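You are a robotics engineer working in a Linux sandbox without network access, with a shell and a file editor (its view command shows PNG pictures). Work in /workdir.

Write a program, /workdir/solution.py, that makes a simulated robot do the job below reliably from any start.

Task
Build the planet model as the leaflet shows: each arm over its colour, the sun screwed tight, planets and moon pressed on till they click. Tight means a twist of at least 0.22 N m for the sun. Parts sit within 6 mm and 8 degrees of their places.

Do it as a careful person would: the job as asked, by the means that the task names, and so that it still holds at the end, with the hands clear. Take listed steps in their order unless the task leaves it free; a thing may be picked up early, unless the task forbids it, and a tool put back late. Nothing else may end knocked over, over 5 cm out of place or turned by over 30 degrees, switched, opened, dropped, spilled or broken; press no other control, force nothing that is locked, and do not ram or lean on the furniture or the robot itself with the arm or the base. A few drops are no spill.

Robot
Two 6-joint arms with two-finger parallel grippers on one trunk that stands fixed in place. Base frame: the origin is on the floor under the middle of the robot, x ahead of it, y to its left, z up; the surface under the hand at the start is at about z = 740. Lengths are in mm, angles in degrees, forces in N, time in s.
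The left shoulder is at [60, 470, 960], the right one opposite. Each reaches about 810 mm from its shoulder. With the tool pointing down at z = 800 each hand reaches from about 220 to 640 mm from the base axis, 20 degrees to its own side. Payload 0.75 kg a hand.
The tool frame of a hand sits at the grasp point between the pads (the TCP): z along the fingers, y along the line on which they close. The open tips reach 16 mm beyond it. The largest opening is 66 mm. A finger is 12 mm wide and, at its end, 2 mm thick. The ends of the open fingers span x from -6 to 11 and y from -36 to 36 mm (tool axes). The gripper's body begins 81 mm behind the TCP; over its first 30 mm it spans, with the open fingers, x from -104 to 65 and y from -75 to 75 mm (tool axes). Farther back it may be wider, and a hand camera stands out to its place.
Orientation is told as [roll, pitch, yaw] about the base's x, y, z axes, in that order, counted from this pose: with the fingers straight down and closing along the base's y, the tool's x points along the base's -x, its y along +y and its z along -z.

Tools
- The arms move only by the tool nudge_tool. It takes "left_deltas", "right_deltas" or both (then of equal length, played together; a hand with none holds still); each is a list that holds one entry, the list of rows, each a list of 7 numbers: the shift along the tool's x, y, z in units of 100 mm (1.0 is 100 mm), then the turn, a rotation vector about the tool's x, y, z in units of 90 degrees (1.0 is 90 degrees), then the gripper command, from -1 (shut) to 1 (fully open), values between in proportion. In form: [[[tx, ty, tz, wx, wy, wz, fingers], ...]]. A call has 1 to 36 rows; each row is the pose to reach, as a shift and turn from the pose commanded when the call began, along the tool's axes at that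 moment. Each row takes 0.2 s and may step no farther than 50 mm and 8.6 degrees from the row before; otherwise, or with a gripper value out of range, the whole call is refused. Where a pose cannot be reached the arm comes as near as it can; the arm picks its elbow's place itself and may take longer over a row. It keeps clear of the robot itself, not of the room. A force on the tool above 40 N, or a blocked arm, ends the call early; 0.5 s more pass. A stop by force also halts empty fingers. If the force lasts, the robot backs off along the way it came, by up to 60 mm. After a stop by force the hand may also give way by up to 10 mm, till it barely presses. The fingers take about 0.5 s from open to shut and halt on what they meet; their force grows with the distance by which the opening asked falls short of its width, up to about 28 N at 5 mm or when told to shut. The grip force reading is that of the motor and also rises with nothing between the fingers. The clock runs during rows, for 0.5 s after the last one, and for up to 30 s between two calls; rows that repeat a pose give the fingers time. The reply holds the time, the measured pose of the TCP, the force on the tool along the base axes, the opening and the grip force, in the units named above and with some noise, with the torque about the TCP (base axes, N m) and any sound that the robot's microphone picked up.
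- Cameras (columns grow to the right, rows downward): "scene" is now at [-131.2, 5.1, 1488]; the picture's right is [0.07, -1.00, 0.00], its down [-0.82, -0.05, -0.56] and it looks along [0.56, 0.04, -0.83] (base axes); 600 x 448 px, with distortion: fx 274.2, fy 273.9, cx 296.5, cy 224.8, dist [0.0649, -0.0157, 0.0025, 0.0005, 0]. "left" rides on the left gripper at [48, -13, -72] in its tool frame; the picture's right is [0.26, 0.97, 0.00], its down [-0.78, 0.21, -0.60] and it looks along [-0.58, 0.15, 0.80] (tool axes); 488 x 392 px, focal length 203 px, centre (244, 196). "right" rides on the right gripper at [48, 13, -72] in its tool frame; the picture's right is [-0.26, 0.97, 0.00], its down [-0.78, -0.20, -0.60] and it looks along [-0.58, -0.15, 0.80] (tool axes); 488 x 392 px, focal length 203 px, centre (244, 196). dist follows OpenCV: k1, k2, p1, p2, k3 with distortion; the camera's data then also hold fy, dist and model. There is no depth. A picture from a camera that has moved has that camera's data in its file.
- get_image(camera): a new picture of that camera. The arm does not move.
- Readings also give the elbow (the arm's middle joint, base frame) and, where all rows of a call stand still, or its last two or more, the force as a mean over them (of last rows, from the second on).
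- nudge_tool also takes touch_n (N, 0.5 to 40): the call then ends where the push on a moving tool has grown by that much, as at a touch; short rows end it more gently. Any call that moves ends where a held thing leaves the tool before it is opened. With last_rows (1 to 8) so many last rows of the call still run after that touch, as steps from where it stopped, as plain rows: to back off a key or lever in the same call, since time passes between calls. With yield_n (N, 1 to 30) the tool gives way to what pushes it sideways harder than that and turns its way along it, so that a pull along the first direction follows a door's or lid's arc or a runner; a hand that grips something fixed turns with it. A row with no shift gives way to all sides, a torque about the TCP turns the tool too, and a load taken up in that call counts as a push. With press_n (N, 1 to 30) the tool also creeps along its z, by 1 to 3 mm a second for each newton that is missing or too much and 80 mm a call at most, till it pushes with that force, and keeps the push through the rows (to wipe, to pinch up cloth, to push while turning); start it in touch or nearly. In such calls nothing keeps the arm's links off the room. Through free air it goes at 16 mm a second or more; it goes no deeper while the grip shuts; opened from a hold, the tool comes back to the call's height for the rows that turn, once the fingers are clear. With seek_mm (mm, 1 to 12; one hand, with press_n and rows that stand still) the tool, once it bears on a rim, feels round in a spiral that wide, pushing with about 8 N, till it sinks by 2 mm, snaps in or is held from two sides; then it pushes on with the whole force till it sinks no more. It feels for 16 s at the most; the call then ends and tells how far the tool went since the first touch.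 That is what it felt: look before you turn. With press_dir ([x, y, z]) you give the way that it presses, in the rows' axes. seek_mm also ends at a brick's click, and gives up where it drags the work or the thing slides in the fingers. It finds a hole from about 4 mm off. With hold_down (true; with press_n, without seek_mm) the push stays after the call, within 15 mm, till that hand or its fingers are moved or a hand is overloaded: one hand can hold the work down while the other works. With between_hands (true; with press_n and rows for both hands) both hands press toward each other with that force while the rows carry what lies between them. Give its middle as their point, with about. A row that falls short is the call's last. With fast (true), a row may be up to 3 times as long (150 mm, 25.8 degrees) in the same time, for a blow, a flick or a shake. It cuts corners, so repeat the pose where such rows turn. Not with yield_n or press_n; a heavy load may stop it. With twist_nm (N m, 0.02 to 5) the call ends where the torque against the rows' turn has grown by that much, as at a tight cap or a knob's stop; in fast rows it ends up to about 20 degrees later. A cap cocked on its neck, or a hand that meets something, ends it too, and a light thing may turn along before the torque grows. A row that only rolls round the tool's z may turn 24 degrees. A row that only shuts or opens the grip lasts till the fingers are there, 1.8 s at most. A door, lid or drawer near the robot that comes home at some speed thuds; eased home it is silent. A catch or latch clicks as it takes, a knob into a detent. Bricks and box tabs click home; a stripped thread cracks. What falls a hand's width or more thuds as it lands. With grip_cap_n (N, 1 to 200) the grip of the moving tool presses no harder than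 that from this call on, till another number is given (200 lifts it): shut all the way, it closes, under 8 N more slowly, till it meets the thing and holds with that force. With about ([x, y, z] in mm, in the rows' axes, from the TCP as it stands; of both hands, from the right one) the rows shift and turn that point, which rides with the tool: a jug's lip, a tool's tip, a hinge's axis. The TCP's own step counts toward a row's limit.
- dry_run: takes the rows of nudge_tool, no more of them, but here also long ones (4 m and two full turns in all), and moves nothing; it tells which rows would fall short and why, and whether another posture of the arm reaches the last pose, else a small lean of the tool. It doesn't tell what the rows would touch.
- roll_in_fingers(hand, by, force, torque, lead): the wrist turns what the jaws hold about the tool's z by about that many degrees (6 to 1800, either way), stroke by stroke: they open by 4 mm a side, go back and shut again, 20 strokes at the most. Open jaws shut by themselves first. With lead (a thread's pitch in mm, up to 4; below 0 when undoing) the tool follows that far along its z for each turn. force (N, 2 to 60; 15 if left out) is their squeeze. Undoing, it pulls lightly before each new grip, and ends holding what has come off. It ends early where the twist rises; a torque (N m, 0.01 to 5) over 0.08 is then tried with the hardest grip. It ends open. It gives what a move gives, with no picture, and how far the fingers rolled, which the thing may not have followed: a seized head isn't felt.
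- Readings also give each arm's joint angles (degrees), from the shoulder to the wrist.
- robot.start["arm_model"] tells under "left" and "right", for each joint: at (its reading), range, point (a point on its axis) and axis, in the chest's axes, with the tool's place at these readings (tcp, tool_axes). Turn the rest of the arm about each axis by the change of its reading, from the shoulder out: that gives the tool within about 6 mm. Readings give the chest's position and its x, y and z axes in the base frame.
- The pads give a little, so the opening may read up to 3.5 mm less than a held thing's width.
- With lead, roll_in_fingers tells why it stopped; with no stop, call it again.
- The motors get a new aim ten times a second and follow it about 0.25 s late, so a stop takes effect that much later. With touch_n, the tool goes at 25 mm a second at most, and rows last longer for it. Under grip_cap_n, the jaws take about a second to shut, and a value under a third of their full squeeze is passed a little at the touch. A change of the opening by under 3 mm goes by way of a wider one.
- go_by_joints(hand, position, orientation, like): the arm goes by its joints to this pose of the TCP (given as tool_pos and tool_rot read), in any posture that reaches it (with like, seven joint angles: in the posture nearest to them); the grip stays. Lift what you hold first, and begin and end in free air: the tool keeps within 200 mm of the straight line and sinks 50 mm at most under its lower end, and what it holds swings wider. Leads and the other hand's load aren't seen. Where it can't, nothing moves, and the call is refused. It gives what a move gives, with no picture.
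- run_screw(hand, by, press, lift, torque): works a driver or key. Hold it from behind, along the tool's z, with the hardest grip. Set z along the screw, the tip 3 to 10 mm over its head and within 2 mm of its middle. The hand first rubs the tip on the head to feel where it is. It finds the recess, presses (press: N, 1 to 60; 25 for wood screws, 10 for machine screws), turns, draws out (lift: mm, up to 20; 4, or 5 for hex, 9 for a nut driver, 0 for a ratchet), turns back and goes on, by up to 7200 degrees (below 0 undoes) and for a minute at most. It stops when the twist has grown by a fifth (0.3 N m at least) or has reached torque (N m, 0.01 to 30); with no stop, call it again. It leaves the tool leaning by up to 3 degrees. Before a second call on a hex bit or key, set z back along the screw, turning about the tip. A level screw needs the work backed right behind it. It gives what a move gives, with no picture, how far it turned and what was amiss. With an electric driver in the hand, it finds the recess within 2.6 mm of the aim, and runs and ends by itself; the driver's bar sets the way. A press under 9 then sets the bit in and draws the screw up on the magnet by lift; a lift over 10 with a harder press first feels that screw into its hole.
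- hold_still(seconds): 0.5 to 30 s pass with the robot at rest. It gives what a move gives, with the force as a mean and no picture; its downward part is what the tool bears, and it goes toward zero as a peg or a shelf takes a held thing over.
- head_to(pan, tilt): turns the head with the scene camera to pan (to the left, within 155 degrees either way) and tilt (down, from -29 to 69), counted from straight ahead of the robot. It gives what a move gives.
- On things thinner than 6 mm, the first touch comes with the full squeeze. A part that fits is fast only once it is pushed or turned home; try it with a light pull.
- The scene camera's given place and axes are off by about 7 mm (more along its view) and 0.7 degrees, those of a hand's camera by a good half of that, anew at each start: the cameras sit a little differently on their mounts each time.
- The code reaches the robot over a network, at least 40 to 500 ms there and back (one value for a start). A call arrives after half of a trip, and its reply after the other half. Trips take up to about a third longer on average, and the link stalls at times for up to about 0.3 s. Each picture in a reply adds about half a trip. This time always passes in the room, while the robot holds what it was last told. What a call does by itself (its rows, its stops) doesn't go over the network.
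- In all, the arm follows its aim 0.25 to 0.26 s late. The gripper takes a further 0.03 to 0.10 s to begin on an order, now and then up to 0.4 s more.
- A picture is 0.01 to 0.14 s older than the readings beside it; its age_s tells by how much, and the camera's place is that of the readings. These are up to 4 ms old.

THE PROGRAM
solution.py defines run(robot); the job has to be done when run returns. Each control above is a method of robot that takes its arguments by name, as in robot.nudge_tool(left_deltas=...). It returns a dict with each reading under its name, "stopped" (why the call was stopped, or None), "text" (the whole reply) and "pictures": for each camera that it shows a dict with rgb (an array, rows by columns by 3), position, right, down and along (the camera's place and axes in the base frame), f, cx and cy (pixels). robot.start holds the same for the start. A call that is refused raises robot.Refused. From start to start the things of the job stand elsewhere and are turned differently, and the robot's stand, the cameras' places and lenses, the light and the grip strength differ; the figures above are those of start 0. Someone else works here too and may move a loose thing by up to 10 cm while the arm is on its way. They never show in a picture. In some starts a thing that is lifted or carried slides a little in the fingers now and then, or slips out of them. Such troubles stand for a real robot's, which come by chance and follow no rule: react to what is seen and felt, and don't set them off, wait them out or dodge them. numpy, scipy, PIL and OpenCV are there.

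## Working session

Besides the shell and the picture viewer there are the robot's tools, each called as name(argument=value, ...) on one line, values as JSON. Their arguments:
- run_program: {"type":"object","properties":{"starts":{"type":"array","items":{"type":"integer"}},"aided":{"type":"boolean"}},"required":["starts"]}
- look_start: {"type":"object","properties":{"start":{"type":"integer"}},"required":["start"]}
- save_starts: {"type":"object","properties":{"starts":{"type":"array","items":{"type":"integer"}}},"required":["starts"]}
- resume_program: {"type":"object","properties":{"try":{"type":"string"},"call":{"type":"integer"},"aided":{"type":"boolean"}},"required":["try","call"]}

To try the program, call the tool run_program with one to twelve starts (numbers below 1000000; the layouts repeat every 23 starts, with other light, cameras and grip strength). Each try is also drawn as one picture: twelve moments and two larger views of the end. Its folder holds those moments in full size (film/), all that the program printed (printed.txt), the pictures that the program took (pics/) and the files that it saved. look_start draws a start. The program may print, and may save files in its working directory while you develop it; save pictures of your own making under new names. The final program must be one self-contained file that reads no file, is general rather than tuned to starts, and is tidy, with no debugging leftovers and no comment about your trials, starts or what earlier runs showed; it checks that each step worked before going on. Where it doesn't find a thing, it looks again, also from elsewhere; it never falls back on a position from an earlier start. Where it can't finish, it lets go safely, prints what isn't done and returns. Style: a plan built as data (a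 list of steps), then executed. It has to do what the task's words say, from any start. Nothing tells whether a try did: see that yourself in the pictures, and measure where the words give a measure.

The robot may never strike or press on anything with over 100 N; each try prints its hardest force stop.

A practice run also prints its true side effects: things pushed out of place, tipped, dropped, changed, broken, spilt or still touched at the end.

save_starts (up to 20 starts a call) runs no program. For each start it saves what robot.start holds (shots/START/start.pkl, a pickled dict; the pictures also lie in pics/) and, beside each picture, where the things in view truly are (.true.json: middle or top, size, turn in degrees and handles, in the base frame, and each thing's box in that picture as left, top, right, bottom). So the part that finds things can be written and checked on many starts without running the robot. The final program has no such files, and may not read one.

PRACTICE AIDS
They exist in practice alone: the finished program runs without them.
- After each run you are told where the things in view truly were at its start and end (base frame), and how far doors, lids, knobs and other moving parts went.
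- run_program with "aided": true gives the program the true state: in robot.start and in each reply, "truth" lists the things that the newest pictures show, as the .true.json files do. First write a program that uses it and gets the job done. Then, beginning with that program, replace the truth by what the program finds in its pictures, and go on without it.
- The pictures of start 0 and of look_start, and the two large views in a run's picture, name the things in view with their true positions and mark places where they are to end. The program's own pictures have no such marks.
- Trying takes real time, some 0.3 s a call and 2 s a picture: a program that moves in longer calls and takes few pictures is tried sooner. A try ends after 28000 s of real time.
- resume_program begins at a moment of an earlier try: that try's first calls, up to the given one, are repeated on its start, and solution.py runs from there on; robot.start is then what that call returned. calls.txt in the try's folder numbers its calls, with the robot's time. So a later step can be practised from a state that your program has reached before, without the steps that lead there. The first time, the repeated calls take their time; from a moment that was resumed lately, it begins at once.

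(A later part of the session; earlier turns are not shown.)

```bash
cd /workdir; F='   dip\|twist\|lower\|stroke'; sed -n '/step 16/,/step 17/p' runs/035_start129/log.txt | grep -v "$F" | cut -c1-170; sed -n '/step 0/,/step 1/p' runs/035_start131/log.txt | grep -v "$F" | cut -c1-170
```

```text
2321 CHECKPOINT step 16 call 889
2321 plan red planet right 1.6 [ 34.  29. 111.  11.  36. -65.] [51. 28. 81. -0. 64.  3.] lean 8
2331   seen [ 0.4 -0.3 -1.1] [0. 0.] 0.83 [err [ 1.2  0.6 -0.5] tilt 0]
2342   grip 15.2 [ 3.4  0.5 10. ] [3.4 0.7 9.6] [ 2.5  0.4 11.7]
2348   held [-0.9  0.1 -0.5] [-0.   0.1  0. ] 0.36 [err [ 1.8  0.9 -1.7] tilt 15] mine 0
2353   held [ 0.  -0.1  0. ] [-0.   0.1 -0. ] 0.32 [err [ 1.5  0.1 -1.8] tilt 14] mine 0
2353   dial 78 [-0.5 -1.1  0. ] 0.24
2357   held [-0.6 -0.1  0.8] [ -0.  -11.9  -0. ] 0.41 [err [ 2.9  1.3 -2.7] tilt 15] mine 12
2357   dial 78 [-0.1  0.6  0. ] -0.0
2357   pin [-0.1  0.6  0. ] 0.36 [yaw -0.6]
2384    peck [0. 0.] [-1.4  1.4 -9.5] [1.1 3.4 9.2] False [err [ 2.9  1.4 -2.7] tilt 20] mine 2
2390   held [0.1 0.1 0.1] [-0.   0.3 -0. ] 0.41 [err [ 3.1  0.7 -3. ] tilt 18] mine 0
2429    peck [-1.  0.] [-0.3 -1.5 -9.6] [2.5 2.4 8.9] False [err [ 3.1  1.5 -2.7] tilt 20] mine 1
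2435   held [-0.  0. -0.] [ 0.  0. -0.] 0.4 [err [ 2.9  1.4 -2.2] tilt 18] mine 0
2472    peck [1.2 0. ] [-1.8  2.4 -9.7] [ 1.7  4.8 11.8] False [err [ 2.8  1.4 -2.9] tilt 20] mine 2
2477   held [0. 0. 0.] [-0.   0.2 -0. ] 0.4 [err [ 2.6  1.3 -3. ] tilt 19] mine 0
2508    peck [ 0.  -1.5] [-0.6 -0.4 -9.6] [0.6 1.5 7.3] False [err [ 2.7  1.  -2.8] tilt 19] mine 1
2514   held [-0.  0.  0.] [-0.   0.2 -0. ] 0.4 [err [ 2.4  0.7 -2.5] tilt 19] mine 0
2535    peck [0.  1.5] [-1.3  0.3 -9.4] [1.7 3.7 7. ] False [err [ 3.1  0.8 -2.5] tilt 20] mine 2
2539   held [-0.  0.  0.] [-0.   0.1 -0. ] 0.4 [err [ 2.5  1.4 -2.5] tilt 18] mine 0
2556    peck [-1.8 -0.8] [-0.   0.1 -9.7] [ 4.1  3.5 12. ] False [err [ 2.6  1.4 -2.9] tilt 19] mine 1
2561   held [-0.  -0.1 -0. ] [-0.  0. -0.] 0.4 [err [ 3.   0.8 -3. ] tilt 18] mine 0
2586      push [ 1.4  0.4 -3.3] [ 3.2  3.7 13.7] False
2591      push [ 1.4  0.2 -3.5] [ 1.3  1.5 13.6] False
2591    peck [1.5 1.2] [ 1.4  0.2 -3.5] [ 1.3  1.5 13.6] False [err [ 2.3  1.5 -2.7] tilt 19] mine 1
2596   held [-0.  -0.1 -0. ] [-0.   0.1 -0. ] 0.4 [err [ 2.7  0.5 -3.1] tilt 18] mine 0
2596 TROUBLE the red planet does not go on call 979 
2601   held [-0.  0.  0.] [-0.   0.2 -0. ] 0.4 [err [ 2.6  1.  -2.5] tilt 19] mine 1
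2611   held [-0.  -0.1 -0. ] [-0.   0.1 -0. ] 0.39 [err [ 3.8  0.1 -3.3] tilt 18] mine 0
2626   down [ 0.2  0.2 -2.4] [ 0.6  0.  -0.8] [ 1.4  1.9 13.4]
2631 plan red planet right 1.5 [ 41.  28. 113.  12.  36. -73.] [51. 28. 81. -0. 64.  2.] lean 8
2636   seen [ 4.  -7.2 -8.2] [-111.6   75.9] 0.72 [err [ 3.7 -2.5 -0.7] tilt 76]
2638 plan red planet right 5.6 [ 30.  33. 109.  33.  47.  64.] [  28.   49.   90.   51.   74. -141.] lean 52
2649   seen [ 0.1 -0.1 -0.6] [-112.    75.9] 0.86 [err [ 3.8 -2.5 -1.3] tilt 76]
2657   grip 15.1 [ 2.9 -0.5 11.6] [ 2.9 -1.8 11.8] [-4.8 -1.4  1.7]
2663   held [0.1 0.  0. ] [-2.1  1.4  2.9] 0.73 [err [ 2.5 -2.5 -3.9] tilt 76] mine 77
2674   held [-0.3 -0.1 -0.2] [-0.   0.2 -0. ] 0.68 [err [-1.5  2.4 -1. ] tilt 1] mine 0
2692   down [ 1.9  0.3 -0.3] [ 0.4  0.3 -0.4] [-6.2 -2.9  4.9]
2699 plan red planet right 1.7 [ 42.  34. 103.  22.  44. -98.] [51. 23. 90. -0. 52.  3.] lean 15
2709   seen [ 2.2 -2.1 -0.7] [123.6   0. ] 0.85 [err [ 1.7  0.7 -0.3] tilt 0]
2716   grip 15.4 [1.7 0.1 9.3] [1.6 0.  9.2] [1.8 1.5 5.3]
2721   held [-0.4  0.1 -0.2] [ 0.   0.1 -0. ] 0.53 [err [ 0.6  1.3 -0.5] tilt 1] mine 1
2728   held [0.4 0.  0.3] [ 0.1 -0.8 -0. ] 0.65 [err [ 0.3  0.9 -0.7] tilt 0] mine 1
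2728   dial 57 [-0.  -0.4  0. ] 0.14
2732   held [ 0. -0.  0.] [ 0.1 -0.5 -0. ] 0.65 [err [ 0.5  1.9 -0.2] tilt 1] mine 0
2732   dial 62 [0.  0.5 0. ] -0.08
2732   pin [-0.3  0.8  0. ] 0.48 [yaw -0.7]
2755    peck [0. 0.] [ 0.6 -0.3 -7.6] [1.8 1.2 5.3] True [err [ 1.2  0.9 -1. ] tilt 2] mine 1
2762   after [-0.1 -0.2 -0.3] [0. 0. 0.] 0.74 [err [ 0.6  1.  -0.4] tilt 0]
2762 RESULT press on the red planet True
2762 CHECKPOINT step 17 call 1045
 248 CHECKPOINT step 0 call 76
 249 site [325.   10.  760.5] 2.93
 251 plan blue arm left 3.3 [-50.  39.  92.   0.  49. -12.] [-54.  30. 110.   0.  40.  59.] lean 0
 284   seen [-0.4  0.1 -0.6] [111.9   0. ] 0.93 [err [-0.5 -0.3  1.1] tilt 0]
 290   grip 21.4 [ 2.9  0.4 19. ] [ 2.8  0.5 18.6] [ 2.3 -2.5 11.9]
 294 TROUBLE the left arm stopped early (stopped in row 6 (left hand): the held thing left the tool; the commanded pose is now the measured one) call 87 
 294 site [325.   10.  760.5] 2.93
 310 missed blue arm [err [ 2.4 -4.6 -0. ] tilt 0]
 313 missed blue arm [err [ 2.4 -4.6 -0. ] tilt 0]
 316 missed blue arm [err [ 2.4 -4.6 -0. ] tilt 0]
 320 missed blue arm [err [ 2.4 -4.6 -0. ] tilt 0]
 322 missed blue arm [err [ 2.4 -4.6 -0. ] tilt 0]
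 323 found blue arm [354.9 123.2 741.3] [111.2   0. ] 0.92 [err [ 0.9 -0.   1.3] tilt 0]
 324 plan blue arm left 3.3 [-50.  38.  93.   0.  49. -11.] [-54.  30. 110.   0.  40.  59.] lean 0
 332   seen [-0.1 -0.2 -0.5] [111.1   0. ] 0.93 [err [ 0.9 -0.2  0.8] tilt 0]
 338   grip 21.0 [ 3.1 -1.3 19.1] [ 3.  -1.6 18.7] [ 2.4 -0.5 10.3]
 345   held [0.4 0.3 0.2] [ 0.  -0.1 -0.5] 0.76 [err [-0.1  1.9  1. ] tilt 2] mine 2
 352   held [0.1 0.  0.1] [-0.1  0.3 -0.1] 0.77 [err [0.4 0.4 1. ] tilt 1] mine 1
 366   down [ 1.2 -1.   0.9] [ 1.2 -0.9 -0.6] [-0.6  0.7 10.3]
 373 plan red planet right 3.9 [ 53.  61.  48.   3.  65. -23.] [ -5.  32. 105.  -7.  37.  37.] lean 8
 387   seen [-0.3  0.2 -0.2] [0. 0.] 0.84 [err [ 0.3  0.  -0.2] tilt 0]
 392   grip 14.9 [ 3.1 -0.4 10.5] [ 2.8 -0.2 10.1] [-0.6  0.   3.1]
 397   held [-0.1  0.1  0. ] [ 0.1 -0.5 -0. ] 0.59 [err [ 0.5  0.5 -0.8] tilt 0] mine 1
 405   held [ 0.1 -0.1  0.1] [ 0.  -0.5 -0. ] 0.5 [err [ 2.1  0.4 -0.3] tilt 2] mine 1
 415   down [-0.4 -0.6 -0.4] [ 2.1  0.3 -1.3] [0.6 0.6 5.5]
 420 RESULT clear the dial's way True
 420 CHECKPOINT step 1 call 147
```

```bash
cd /workdir; wc -l src/*; cat build.sh; cat src/10_geometry.py src/20_arm.py
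```

```text
   168 src/10_geometry.py
   189 src/20_arm.py
   206 src/30_view.py
   113 src/40_parts.py
   150 src/50_world.py
   384 src/55_sight.py
   106 src/60_holds.py
   220 src/70_shop.py
   594 src/80_build.py
    54 src/90_plan.py
  2184 total
#!/bin/bash
cd /workdir
cat src/[1-9]*.py dev/tr.py dev/log.py "$@" > /tmp/m.py
cat src/[1-9]*.py dev/tr.py dev/log.py "$@" dev/rec.py > solution.py
"""Builds the planet model from its parts, in the order of the leaflet.

Both arms calibrate themselves on the star dial, survey the table and slide the
dial to where they reach it from above.  Every part is then looked at, picked
up, brought to its place, felt home and checked.  Lengths are in mm.
"""
import re
from copy import copy
from dataclasses import dataclass, field, replace
from functools import cached_property
from itertools import islice, product

import cv2
import numpy as np
from scipy.optimize import least_squares
from scipy.spatial import ConvexHull, KDTree
from scipy.spatial.distance import cdist
from scipy.spatial.transform import Rotation

rad, deg, norm = np.radians, np.degrees, np.linalg.norm
EX, EY, EZ = np.eye(3)


class Trouble(Exception):
    """A step did not go as it should."""


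# ----------------------------------------------------------------- geometry

def rot_y(a):
    c, s = np.cos(a), np.sin(a)
    return np.array([[c, 0, s], [0, 1, 0], [-s, 0, c]])


def rot_z(a):
    c, s = np.cos(a), np.sin(a)
    return np.array([[c, -s, 0], [s, c, 0], [0, 0, 1]])


def turn(vector):
    """Rotation matrix of a rotation vector."""
    return cv2.Rodrigues(np.asarray(vector, float))[0]


def turn_vector(matrix):
    return Rotation.from_matrix(matrix).as_rotvec()


def unit(v):
    return v / np.maximum(norm(v, axis=-1, keepdims=True), 1e-9)


def bearing(v):
    return np.arctan2(v[1], v[0])


def wrap(a):
    return (a + np.pi) % (2 * np.pi) - np.pi


def aligning(a, b):
    """The shortest rotation that takes the direction a to b."""
    axis = np.cross(a, b)
    return turn(unit(axis) * np.arctan2(norm(axis), np.dot(a, b)))


class Pose:
    """A rigid placement: position p and rotation R."""

    def __init__(self, p=(0, 0, 0), R=np.eye(3)):
        self.p, self.R = np.array(p, float), R

    def __matmul__(self, other):
        return Pose(self.p + self.R @ other.p, self.R @ other.R)

    def __call__(self, points):
        return np.asarray(points, float) @ self.R.T + self.p

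    def __add__(self, shift):
        return Pose(self.p + shift, self.R)

    def __sub__(self, shift):
        return Pose(self.p - shift, self.R)

    def carry(self, balls):
        """Places balls given as rows of x, y, z and radius."""
        balls = np.array(balls, float)
        return np.c_[self(balls[:, :3]), balls[:, 3]]

    def inverse(self):
        return Pose(-self.R.T @ self.p, self.R.T)

    @property
    def yaw(self):
        return bearing(self.R[:, 0])

    @property
    def tilt(self):
        return np.arccos(np.clip(self.R[2, 2], -1, 1))


FINGERS_DOWN = np.diag([-1., 1, -1])


def leaning(azimuth, lean):
    """Tool rotation with a level closing line; the fingers point toward azimuth by lean."""
    return rot_z(azimuth) @ rot_y(-lean) @ FINGERS_DOWN


# --------------------------------------------------------------- kinematics
# Joints: waist, shoulder, elbow, forearm roll, wrist pitch, tool roll.

SHOULDER = {'left': (60, 470, 960), 'right': (60, -470, 960)}
UPPER_ARM, FOREARM, HAND = np.array([60., 0, 300]), 300., 199.7
WRIST_REACH, WRIST_LIMIT = 592., 600.
JOINT_LOW, JOINT_HIGH = rad([[-120, -80, 20, -158, 6, -165], [120, 69.2, 165, 158, 121, 165]])
COMMAND_RANGE = rad([[-174, -103, 14, -174, -104, -174], [174, 69.9, 177, 174, 125.5, 174]])
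JOINT_SCALE = np.array([550., 550, 420, 200, 200, 130])      # mm of motion for a radian
STIFFNESS = deg([2.7, 4.6, 5.6, .82, 1.8, .18])              # N m for a radian


class Linkage:
    """The kinematics of an arm whose shoulder has the pose base."""

    def __init__(self, base):
        self.base = base

    def chain(self, q):
        """Tool pose, and a point and the axis of every joint."""
        waist = self.base.R @ rot_z(q[0])
        upper = waist @ rot_y(q[1])
        fore = upper @ rot_y(q[2])
        rolled = fore @ rot_z(q[3])
        pitched = rolled @ rot_y(q[4])
        elbow = self.base.p + upper @ UPPER_ARM
        wrist = elbow + fore[:, 2] * FOREARM
        tool = Pose(wrist + pitched[:, 2] * HAND, pitched @ rot_z(q[5]))
        return (tool, [self.base.p] * 2 + [elbow] + [wrist] * 3,
                [waist[:, 2], waist[:, 1], waist[:, 1], fore[:, 2], rolled[:, 1], pitched[:, 2]])

    def forward(self, q):
        return self.chain(q)[0]

    def jacobian(self, q):
        """Metres and radians of the tool for each radian of a joint."""
        tool, points, axes = self.chain(q)
        return np.vstack([np.cross(axes, tool.p - points).T / 1000, np.transpose(axes)])

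    def inverse(self, tool):
        tool = self.base.inverse() @ tool
        w = tool.p - tool.R[:, 2] * HAND
        upper, offset = norm(UPPER_ARM), np.arctan2(UPPER_ARM[0], UPPER_ARM[2])
        bend = np.arccos(np.clip((w @ w - upper ** 2 - FOREARM ** 2) / (2 * upper * FOREARM), -1, 1))
        shoulder = (np.arctan2(norm(w[:2]), w[2]) - offset
                    - np.arctan2(FOREARM * np.sin(bend), upper + FOREARM * np.cos(bend)))
        m = (rot_z(bearing(w)) @ rot_y(shoulder + bend + offset)).T @ tool.R
        return np.array([bearing(w), shoulder, bend + offset, np.arctan2(m[1, 2], m[0, 2]),
                         np.arccos(np.clip(m[2, 2], -1, 1)), np.arctan2(m[2, 1], -m[2, 0])])

    def stretch(self, tool):
        return norm(tool.p - tool.R[:, 2] * HAND - self.base.p)

    def reach(self, tool, easily=False):
        """The joints for a tool pose, or None if it lies outside the arm's range."""
        if self.stretch(tool) > (WRIST_REACH if easily else WRIST_LIMIT):
            return None
        q = self.inverse(tool)
        return q if np.all(q > JOINT_LOW) and np.all(q < JOINT_HIGH) and q[4] > easily * rad(14) else None


# ------------------------------------------------------------------ one arm

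FULL_OPENING = 66.
EASING = (15, 10.5, 6.8, 3.8, 1.8, .6, 0)       # the heights through which a dip comes down


def read_tool(reply, side):
    turned = Rotation.from_euler('xyz', reply[side + '_tool_rot'], degrees=True).as_matrix()
    return Pose(reply[side + '_tool_pos'], turned @ FINGERS_DOWN)


def read_camera(picture):
    axes = np.array([picture['right'], picture['down'], picture['along']], float).T
    return Pose(picture['position'], Rotation.from_matrix(axes).as_matrix())


class Arm(Linkage):
    """Moves one arm in true joint angles, making up for offsets, sag and friction."""

    SETTLED = rad([.03, .04, .05, .07, .07, .25])

    def __init__(self, robot, side):
        super().__init__(Pose(SHOULDER[side]))
        self.nominal = Linkage(self.base)
        self.robot, self.side, self.reply = robot, side, robot.start
        tool = read_tool(robot.start, side)
        self.given_mount = tool.inverse() @ read_camera(robot.start['pictures'][side])
        self.mount = self.given_mount
        self.offset = np.zeros(6)
        self.command = self.nominal.inverse(tool)
        self.slope = np.zeros(6)            # the joints' change for each mm of the last dip
        self.opening = FULL_OPENING
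        self.lost = False
        self.snapped = False                # whether the last sound was of something snapping on
        self.load = self.held = None        # the part in the fingers and its pose in the tool's frame
        self.woods, self.last_view = [], None

    @property
    def q(self):
        return self.nominal.inverse(read_tool(self.reply, self.side)) + self.offset

    @property
    def tool(self):
        return self.forward(self.q)

    @property
    def width(self):
        return self.reply[self.side + '_gripper_width']

    @property
    def fingers(self):
        return float(2 * self.opening / FULL_OPENING - 1)

    @property
    def force(self):
        return np.array(self.reply[self.side + '_ft_force'])

    @property
    def twist(self):
        """The torque with which the tool turns things clockwise, seen from above."""
        return self.reply[self.side + '_torque'][2]

    def lead(self, q):
        """How far the joints' commands must lead them when they move down and up their scales."""
        tool, points, _ = self.chain(q)
        lever = norm((.55 * points[3] + .45 * tool.p - self.base.p)[:2]) / 100
        return rad([[-.17, .06 - .37 * lever, -.4, -.15, -.4, -.25], [.12, 1.3 - .16 * lever, .55, .35, .15, .2]])

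    def play(self, rows, command):
        """Plays rows that end at a command; after an early end the command is no longer known."""
        reply = self.robot.nudge_tool(**{self.side + '_deltas': [[[*map(float, row), self.fingers] for row in rows]]})
        self.reply, self.command = reply, command
        for word in re.findall('snap|pop', reply.get('heard') or ''):
            self.snapped = word == 'snap'
        if reply['stopped'] or 'out of reach' in reply['text']:
            self.lost = True
            self.command = self.bearing_down(0)
            raise Trouble(f'the {self.side} arm stopped early ({reply["stopped"] or "out of reach"})')

    def resume(self):
        """Makes the commanded pose known again, by swaying all joints to and fro in free air."""
        middle, self.lost = self.q, False
        for k in range(1, 5):
            goal = middle + (-1) ** k * rad(4)
            self.follow([goal], hold=1)
            self.command = self.command + (self.q - goal) / k

    def send(self, commands, hold=0, step=46.):
        """Plays commanded joint vectors, split into rows of a permitted size."""
        rows, last = [], self.command
        for command in commands:
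            command = np.clip(command, *COMMAND_RANGE)
            for n in range(1, 200):
                qs = np.linspace(last, command, n + 1)
                poses = [self.nominal.forward(q) for q in qs]
                if all(norm(a.p - b.p) < step and np.trace(a.R.T @ b.R) > 1 + 2 * np.cos(rad(8.4))
                       for a, b in zip(poses, poses[1:])):
                    break
            rows += list(zip(qs[1:], poses[1:]))
            last = command
        rows += [(last, self.nominal.forward(last))] * hold
        while rows:
            origin, deltas = self.nominal.forward(self.command).inverse(), []
            while rows and len(deltas) < 36:
                move = origin @ rows[0][1]
                if deltas and np.trace(move.R) < -.9:
                    break
                deltas.append([*move.p / 100, *deg(turn_vector(move.R)) / 90])
                last = rows.pop(0)[0]
            self.play(deltas, last)

    def follow(self, qs, force=None, **options):
        """Goes through true joint vectors; force is what the tool is to put on its surroundings."""
        at, commands = self.q, []
        command = np.clip(self.command, *(at - self.offset + self.lead(at)))
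        for q in qs:
            moves = abs(q - at) > self.SETTLED
            command = np.where(moves, q - self.offset + np.where(q > at, *self.lead(q)[::-1]), command)
            at = np.where(moves, q, at)
            commands.append(command + self.give(q, force))
        self.send(commands, **options)

    def give(self, q, force):
        """How far the joints' commands must lead for the tool to push with a force."""
        return 0 if force is None else self.jacobian(q)[:3].T @ force / STIFFNESS

    def glide(self, goal, pace=12., **options):
        """Goes to a tool pose along a straight line, by pace mm a row."""
        start = self.tool
        spin = turn_vector(goal.R @ start.R.T)
        shares = np.linspace(0, 1, 2 + int(max(norm(goal.p - start.p), 150 * norm(spin)) / pace))[1:]
        self.follow([np.clip(self.inverse(Pose(start.p + (goal.p - start.p) * s, turn(spin * s) @ start.R)),
                             JOINT_LOW - .05, JOINT_HIGH + .02) for s in shares], **options)

    def dip(self, goal):
        """Comes straight down to a pose from a little above it; returns by how much it missed.

        Every joint runs one way from the start, so that its friction is the same each time.
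        """
        q = self.inverse(goal)
        shifts, above = self.jacobian(q)[:3], self.inverse(goal + EZ * EASING[0]) - q
        for joint, angle, others in ((0, min(rad(.6), q[4] / 40), [3]), (2, rad(.8) * np.sign(above[2]), [1, 4])):
            above[joint] += angle
            above[others] -= np.linalg.lstsq(shifts[:, others], shifts[:, joint] * angle, rcond=None)[0]
        low = q - self.offset + np.where(above < 0, *self.lead(q)[::-1])
        top = q + above - self.offset + np.where(above < 0, *self.lead(q))
        self.slope = above / EASING[0]
        self.send([top, top] + [low + self.slope * height for height in EASING[1:]], hold=1)
        return self.tool.p - goal.p

    def sink(self, depth, push=0.):
        """Carries the last dip on by some depth, then pushes down harder by some force."""
        steps = [self.command - self.slope * d for d in np.linspace(0, depth, 2 + int(abs(depth) / 1.2))[1:]]
        self.send(steps + [steps[-1] + self.give(self.q, -EZ * push * s) for s in (.5, 1) if push], hold=1)

    def lower(self, height, push):
        """Carries the last dip on till the tool is down at a height or bears harder by some force."""
        idle, snapped = self.force[2], self.snapped
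        for _ in range(int((self.tool.p[2] - height + 8) / 2.5)):
            self.sink(np.clip(self.tool.p[2] - height + .5, 1.2, 2.5))
            log('     lower', self.tool.p[2] - height, self.force, self.snapped)
            if self.tool.p[2] < height + .3 or self.force[2] - idle > push or self.snapped > snapped:
                break

    def bearing_down(self, push):
        """The command that leaves the arm where it is, pushing down on what it touches."""
        give, (down, up) = self.give(self.q, -EZ * push), self.lead(self.q)
        return self.q - self.offset + give + (up + down) / 2 + np.tanh(give / rad(.1)) * (up - down) / 2

    def roll_to(self, angle):
        """Turns the last joint alone, keeping whatever push the command holds."""
        turns = np.linspace(0, angle - self.offset[5] - self.command[5], 2 + int(abs(angle - self.q[5]) / rad(18)))
        rows = [[0, 0, 0, 0, 0, deg(a) / 90] for a in turns[1:]]
        self.play(rows + rows[-1:], self.command + np.eye(6)[5] * turns[-1])

    def relax(self):
        """Takes away whatever push the command still holds."""
        self.send([self.bearing_down(0)])

    def grip(self, opening):
        self.opening = np.clip(opening, 0, FULL_OPENING)
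        self.send([], hold=2)

    def view(self):
        picture = self.robot.get_image(camera=self.side)['pictures'][self.side]
        self.last_view = View(picture, self)
        return self.last_view
```

```bash
cd /workdir; cat src/70_shop.py | head -520
```

```text
# ----------------------------------------------------------- the work place

PARKED = {'left': rad([10, -25, 115, 0, 85, 0]), 'right': rad([-10, -25, 115, 0, 85, 0])}
SURVEY = ((660, 70), (660, 260), (660, 450), (480, 480), (480, 280), (300, 480), (300, 280), (320, 60))
DECK = (box((0, 183), (-800, 800), (838,)), box((0, 168), (350, 800), (1000,)), box((0, 168), (-800, -350), (1000,)))
GOOD_FIT = .45


class Workshop:
    """What is known of the table, and the moves and looks that keep it so."""

    def __init__(self, robot):
        self.robot = robot
        self.arms = [Arm(robot, side) for side in SHOULDER]
        self.parts = make_parts()
        self.dial = None
        self.ground = Floor()
        self.clutter = self.ground.height + 125
        self.pegs = np.zeros((0, 4))
        self.views, self.sightings, self.dial_places = [], [], []
        self.working = None
        self.missed = set()

    # ---- moving

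    def room(self, without=None):
        floor = self.ground.under(self.clutter)
        floor.lay(self.dial(rim(102, 0, 40)))
        for block in DECK:
            floor.lay(block)
        balls = [self.pegs] + [part.placed_balls() for part in self.parts.values()
                               if part.pose and part is not without]
        if without is not self.dial:
            balls.append(self.dial.carry(beads(EZ * 10, EZ * (STUD_TOP - 5), 5.8)))
        return Room(floor, np.vstack(balls + [[[0, 0, 0, 1]]]))

    def travel(self, arm, goal, hold=2):
        """Takes a hand, with what it holds, over everything to a joint vector."""
        if self.working not in (None, arm):
            self.park()
        self.working = arm
        balls = arm.load.placed_balls(arm.held) if arm.load else None
        for stop in [PARKED[arm.side]] * arm.lost + [goal]:
            legs = self.room(arm.load).route(arm, arm.q, stop, max(arm.opening, arm.width), balls)
            arm.follow(legs, hold=hold, step=30 if arm.load else 44)
            if arm.lost:
                arm.resume()
        astray = abs(arm.q - goal)[:4].max()
        arm.lost = bool(astray > rad(12) or astray > rad(2.5) and norm(arm.tool.p - arm.forward(goal).p) > 18)
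        if arm.lost:
            raise Trouble(f'the {arm.side} hand did not get where it was sent')

    def park(self):
        if self.working:
            self.travel(self.working, PARKED[self.working.side], hold=0)
            self.working = None

    # ---- looking

    def vantages(self, arm, at, distances, leans, swings=(0,), rolls=(0,)):
        """Free joint vectors from which the hand's camera looks at a point."""
        room, toward = self.room(), bearing(at - arm.base.p)
        turns = [leaning(toward + swing, lean) @ rot_z(roll)
                 for lean in rad(leans) for swing in rad(swings) for roll in rad(rolls)]
        qs = [arm.reach(Pose(at - R @ [20, 0, distance], R), True) for distance in distances for R in turns]
        return [q for q in qs if q is not None and room.clearance(arm, q, FULL_OPENING) > 25]

    def look(self, arm, q):
        if not arm.load:
            arm.opening = FULL_OPENING
        self.travel(arm, q)
        return self.review(arm.view())

    def review(self, view):
        """Notes the loose parts in whose place a view shows bare wood."""
        for part in self.parts.values():
            if part.pose and not part.fitted and part is not view.arm.load:
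                spots = part.pose(part.spots)
                points = spots[view.shows(spots) & (norm(spots - view.pose.p, axis=1) < 330)]
                colours = view.colours(view.project(points)[None])[0] if len(points) else np.zeros((0, 3))
                bare = (likeness(colours, 'wood') > .2) & (likeness(colours, part.paint) < -.8)
                if bare.sum() > .4 * len(spots) and bare.mean() > .7:
                    log('missed', part.name, truth_gap(self, part))
                    self.missed.add(part)
        return view

    def find_dial(self):
        """Finds the dial with the head's camera, and the big things about it."""
        for pan, tilt in ((0, 48), (15, 56), (-15, 56), (0, 64)):
            self.robot.head_to(pan=pan, tilt=tilt)
            scene = View(self.robot.get_image(camera='scene')['pictures']['scene'])
            dial, match = spot_dial(scene, [500, 0], 260, rad(np.arange(0, 360, 8)))
            if match > .55:
                self.dial, _ = fit_dial(scene, dial, True)
                return scene
        raise Trouble('the star dial is not to be seen')

    def sight_dial(self, arm, count, distances):
        """Looks at the dial from very different postures, as sightings for the calibration."""
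        options = self.vantages(arm, self.dial.p, distances, (0, 12, 25, 40, 55), (-50, -25, 0, 25, 50),
                                range(-150, 151, 50))
        chosen = [min(options, key=lambda q: norm((q - arm.q) * JOINT_SCALE))]
        while len(chosen) < count:
            chosen.append(max(options, key=lambda q: min(norm((q - c) * [1, 1, 1, .6, 1, .5]) for c in chosen)))
        for q in sorted(chosen, key=lambda q: q[5]):
            view = self.look(arm, q)
            self.views.append(view)
            dial, _ = spot_dial(view, self.dial.p, 130, self.dial.yaw + rad(np.arange(-12, 13, 4)))
            dial, count = fit_dial(view, dial, False)
            if count > 100:
                self.sightings.append((view, view.pose.inverse() @ dial, len(self.dial_places) - 1))

    def recalibrate(self):
        """Calibrates on all sightings; those of the dial's last place are dropped if they disagree."""
        places, gaps = calibrate(self.arms, self.sightings, self.dial_places)
        log('calibrated', len(gaps), np.sort(gaps)[-4:], places[-1].p, deg(places[-1].yaw))
        if (gaps > 3).sum() > 2:
            self.sightings = [sighting for sighting in self.sightings if sighting[2] < len(places) - 1]
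            self.dial_places = calibrate(self.arms, self.sightings, self.dial_places[:-1])[0]
            raise Trouble('the dial has moved while it was looked at')
        self.dial_places, self.dial = places, places[-1]
        for view in self.views:
            view.locate()

    def sweep(self, arm):
        """Looks over the arm's half of the table."""
        for x, y in SURVEY:
            at = np.array([x, y if arm.side == 'left' else -y, TABLE + 10])
            options = (q for lean in range(0, 61, 12) for q in self.vantages(arm, at, (160, 220, 280), (lean,)))
            q = next(options, None)
            if q is not None:
                self.views.append(self.look(arm, q))

    def look_alikes(self, part):
        """Balls over what might pass for a part: all the dial till it stands at its site, then one arrow."""
        if self.ground(self.dial.p) < TABLE + FACE - 5:
            return [[*self.dial.p, 98]]
        paint = 'yellow' if part.paint in LOOK_ALIKE[1] else 'grey' if part.paint in LOOK_ALIKE[0] else part.paint
        arrow = self.dial @ Pose(R=rot_z(ARROWS.index(paint) * np.pi / 3))
        return arrow.carry([[0, 0, 0, 20], [45, 0, 0, 8], [60, 0, 0, 3]])

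    def identify(self, wanted, views, area=WORK_AREA):
        """Finds these parts in some views; where two would share a place, the better fit has it."""
        for part in wanted:
            part.pose = None
        for batch in ([p for p in wanted if p.kind == 'arm'], [p for p in wanted if p.kind != 'arm']):
            known = [p.placed_balls()[p.balls[:, 2] < 8] for p in self.parts.values() if p.pose]
            fits = [(*examine(part, guess, views, self.ground), part) for part in batch
                    for guess in guesses(part, views, area, self.ground, np.vstack([self.look_alikes(part)] + known))]
            for pose, merit, part in sorted(fits, key=lambda fit: -fit[1]):
                if merit > .35 and not part.pose and all(
                        norm(pose.p - other.pose.p) > .8 * (part.radius + other.radius)
                        for other in self.parts.values() if other.pose):
                    part.pose = pose
                    log('found', part.name, pose.p, deg([pose.yaw, pose.tilt]), round(merit, 2), truth_gap(self, part))

    def survey(self):
        for arm in self.arms:
            arm.follow([PARKED[arm.side]])
        scene = self.find_dial()
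        self.clutter = np.maximum(self.clutter, clutter_heights(scene, self.ground, self.dial))
        self.views, self.sightings, self.dial_places, seen = [], [], [self.dial], self.dial
        for arm in self.arms:
            self.sight_dial(arm, 9, (160, 220, 280))
            self.sweep(arm)
        self.recalibrate()
        scene.pose = self.dial @ seen.inverse() @ scene.pose
        boards = find_boards(self.views)
        self.ground = board_ground(boards)
        self.pegs = np.vstack([pose.carry(pegs) for pose, (_, pegs) in zip(boards, BOARDS)])
        self.identify(list(self.parts.values()), self.views)
        self.missed.clear()
        self.clutter = clutter_heights(scene, self.ground, self.dial)
        for part in self.parts.values():
            self.trim_clutter(part)

    def trim_clutter(self, part):
        """What the head's camera took for clutter close to a part is the part itself."""
        if part.pose:
            grid = self.ground.grid[..., :2]
            away = np.min([norm(grid - ball[:2], axis=2) - ball[3] for ball in part.placed_balls()[::3]], 0)
            self.clutter = np.minimum(self.clutter, TABLE + np.maximum(away - 28, 0) ** 1.3)

    def search(self, part):
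        """Looks for a part that is not where it was: round that place first, then everywhere."""
        last = part.pose.p if part.pose else None
        if last is not None:
            arm, views = min(self.arms, key=lambda arm: norm(arm.base.p - last)), []
            for spot in [np.zeros(3), *rim(85, 0, 5)]:
                at = np.array([*(last + spot)[:2], TABLE + 10])
                options = (q for lean in range(0, 61, 12) for q in self.vantages(arm, at, (160, 220, 280), (lean,)))
                views += [self.look(arm, q) for q in islice(options, 1)]
            self.identify([part], views, (last[0] - 220, last[0] + 220, last[1] - 220, last[1] + 220))
        if not part.pose:
            self.views = []
            for arm in self.arms:
                self.sweep(arm)
            self.identify([part], self.views)
        self.missed.discard(part)
        if not part.pose:
            raise Trouble(f'the {part.name} is not to be found')
        self.trim_clutter(part)

    def find_missed(self):
        for part in [part for part in self.parts.values() if part in self.missed]:
            self.search(part)

    def side_view(self, arm, part, tool):
        """A view of a part from above and beside the tool pose that is to grip it."""
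        room, options = self.room(), []
        points = part.pose(np.vstack([part.spots, rim(part.radius + 8, 0, 8)]))
        for shift in np.vstack([rim(55, 65, 8), rim(35, 85, 8), [[0, 0, 60]]]):
            q, preview = arm.reach(tool + shift, True), copy(arm.last_view)
            if q is not None and room.clearance(arm, q, FULL_OPENING) > 12:
                preview.pose = (tool + shift) @ arm.mount
                rays = unit(np.array([preview.pose.p, (tool @ arm.mount).p + EZ * 25]) - part.pose.p)
                options.append((-preview.shows(points).mean() ** 2 * (.1 + norm(rays[0] - rays[1])), q))
        return [self.look(arm, cheapest(options)[1])] if options else []
```

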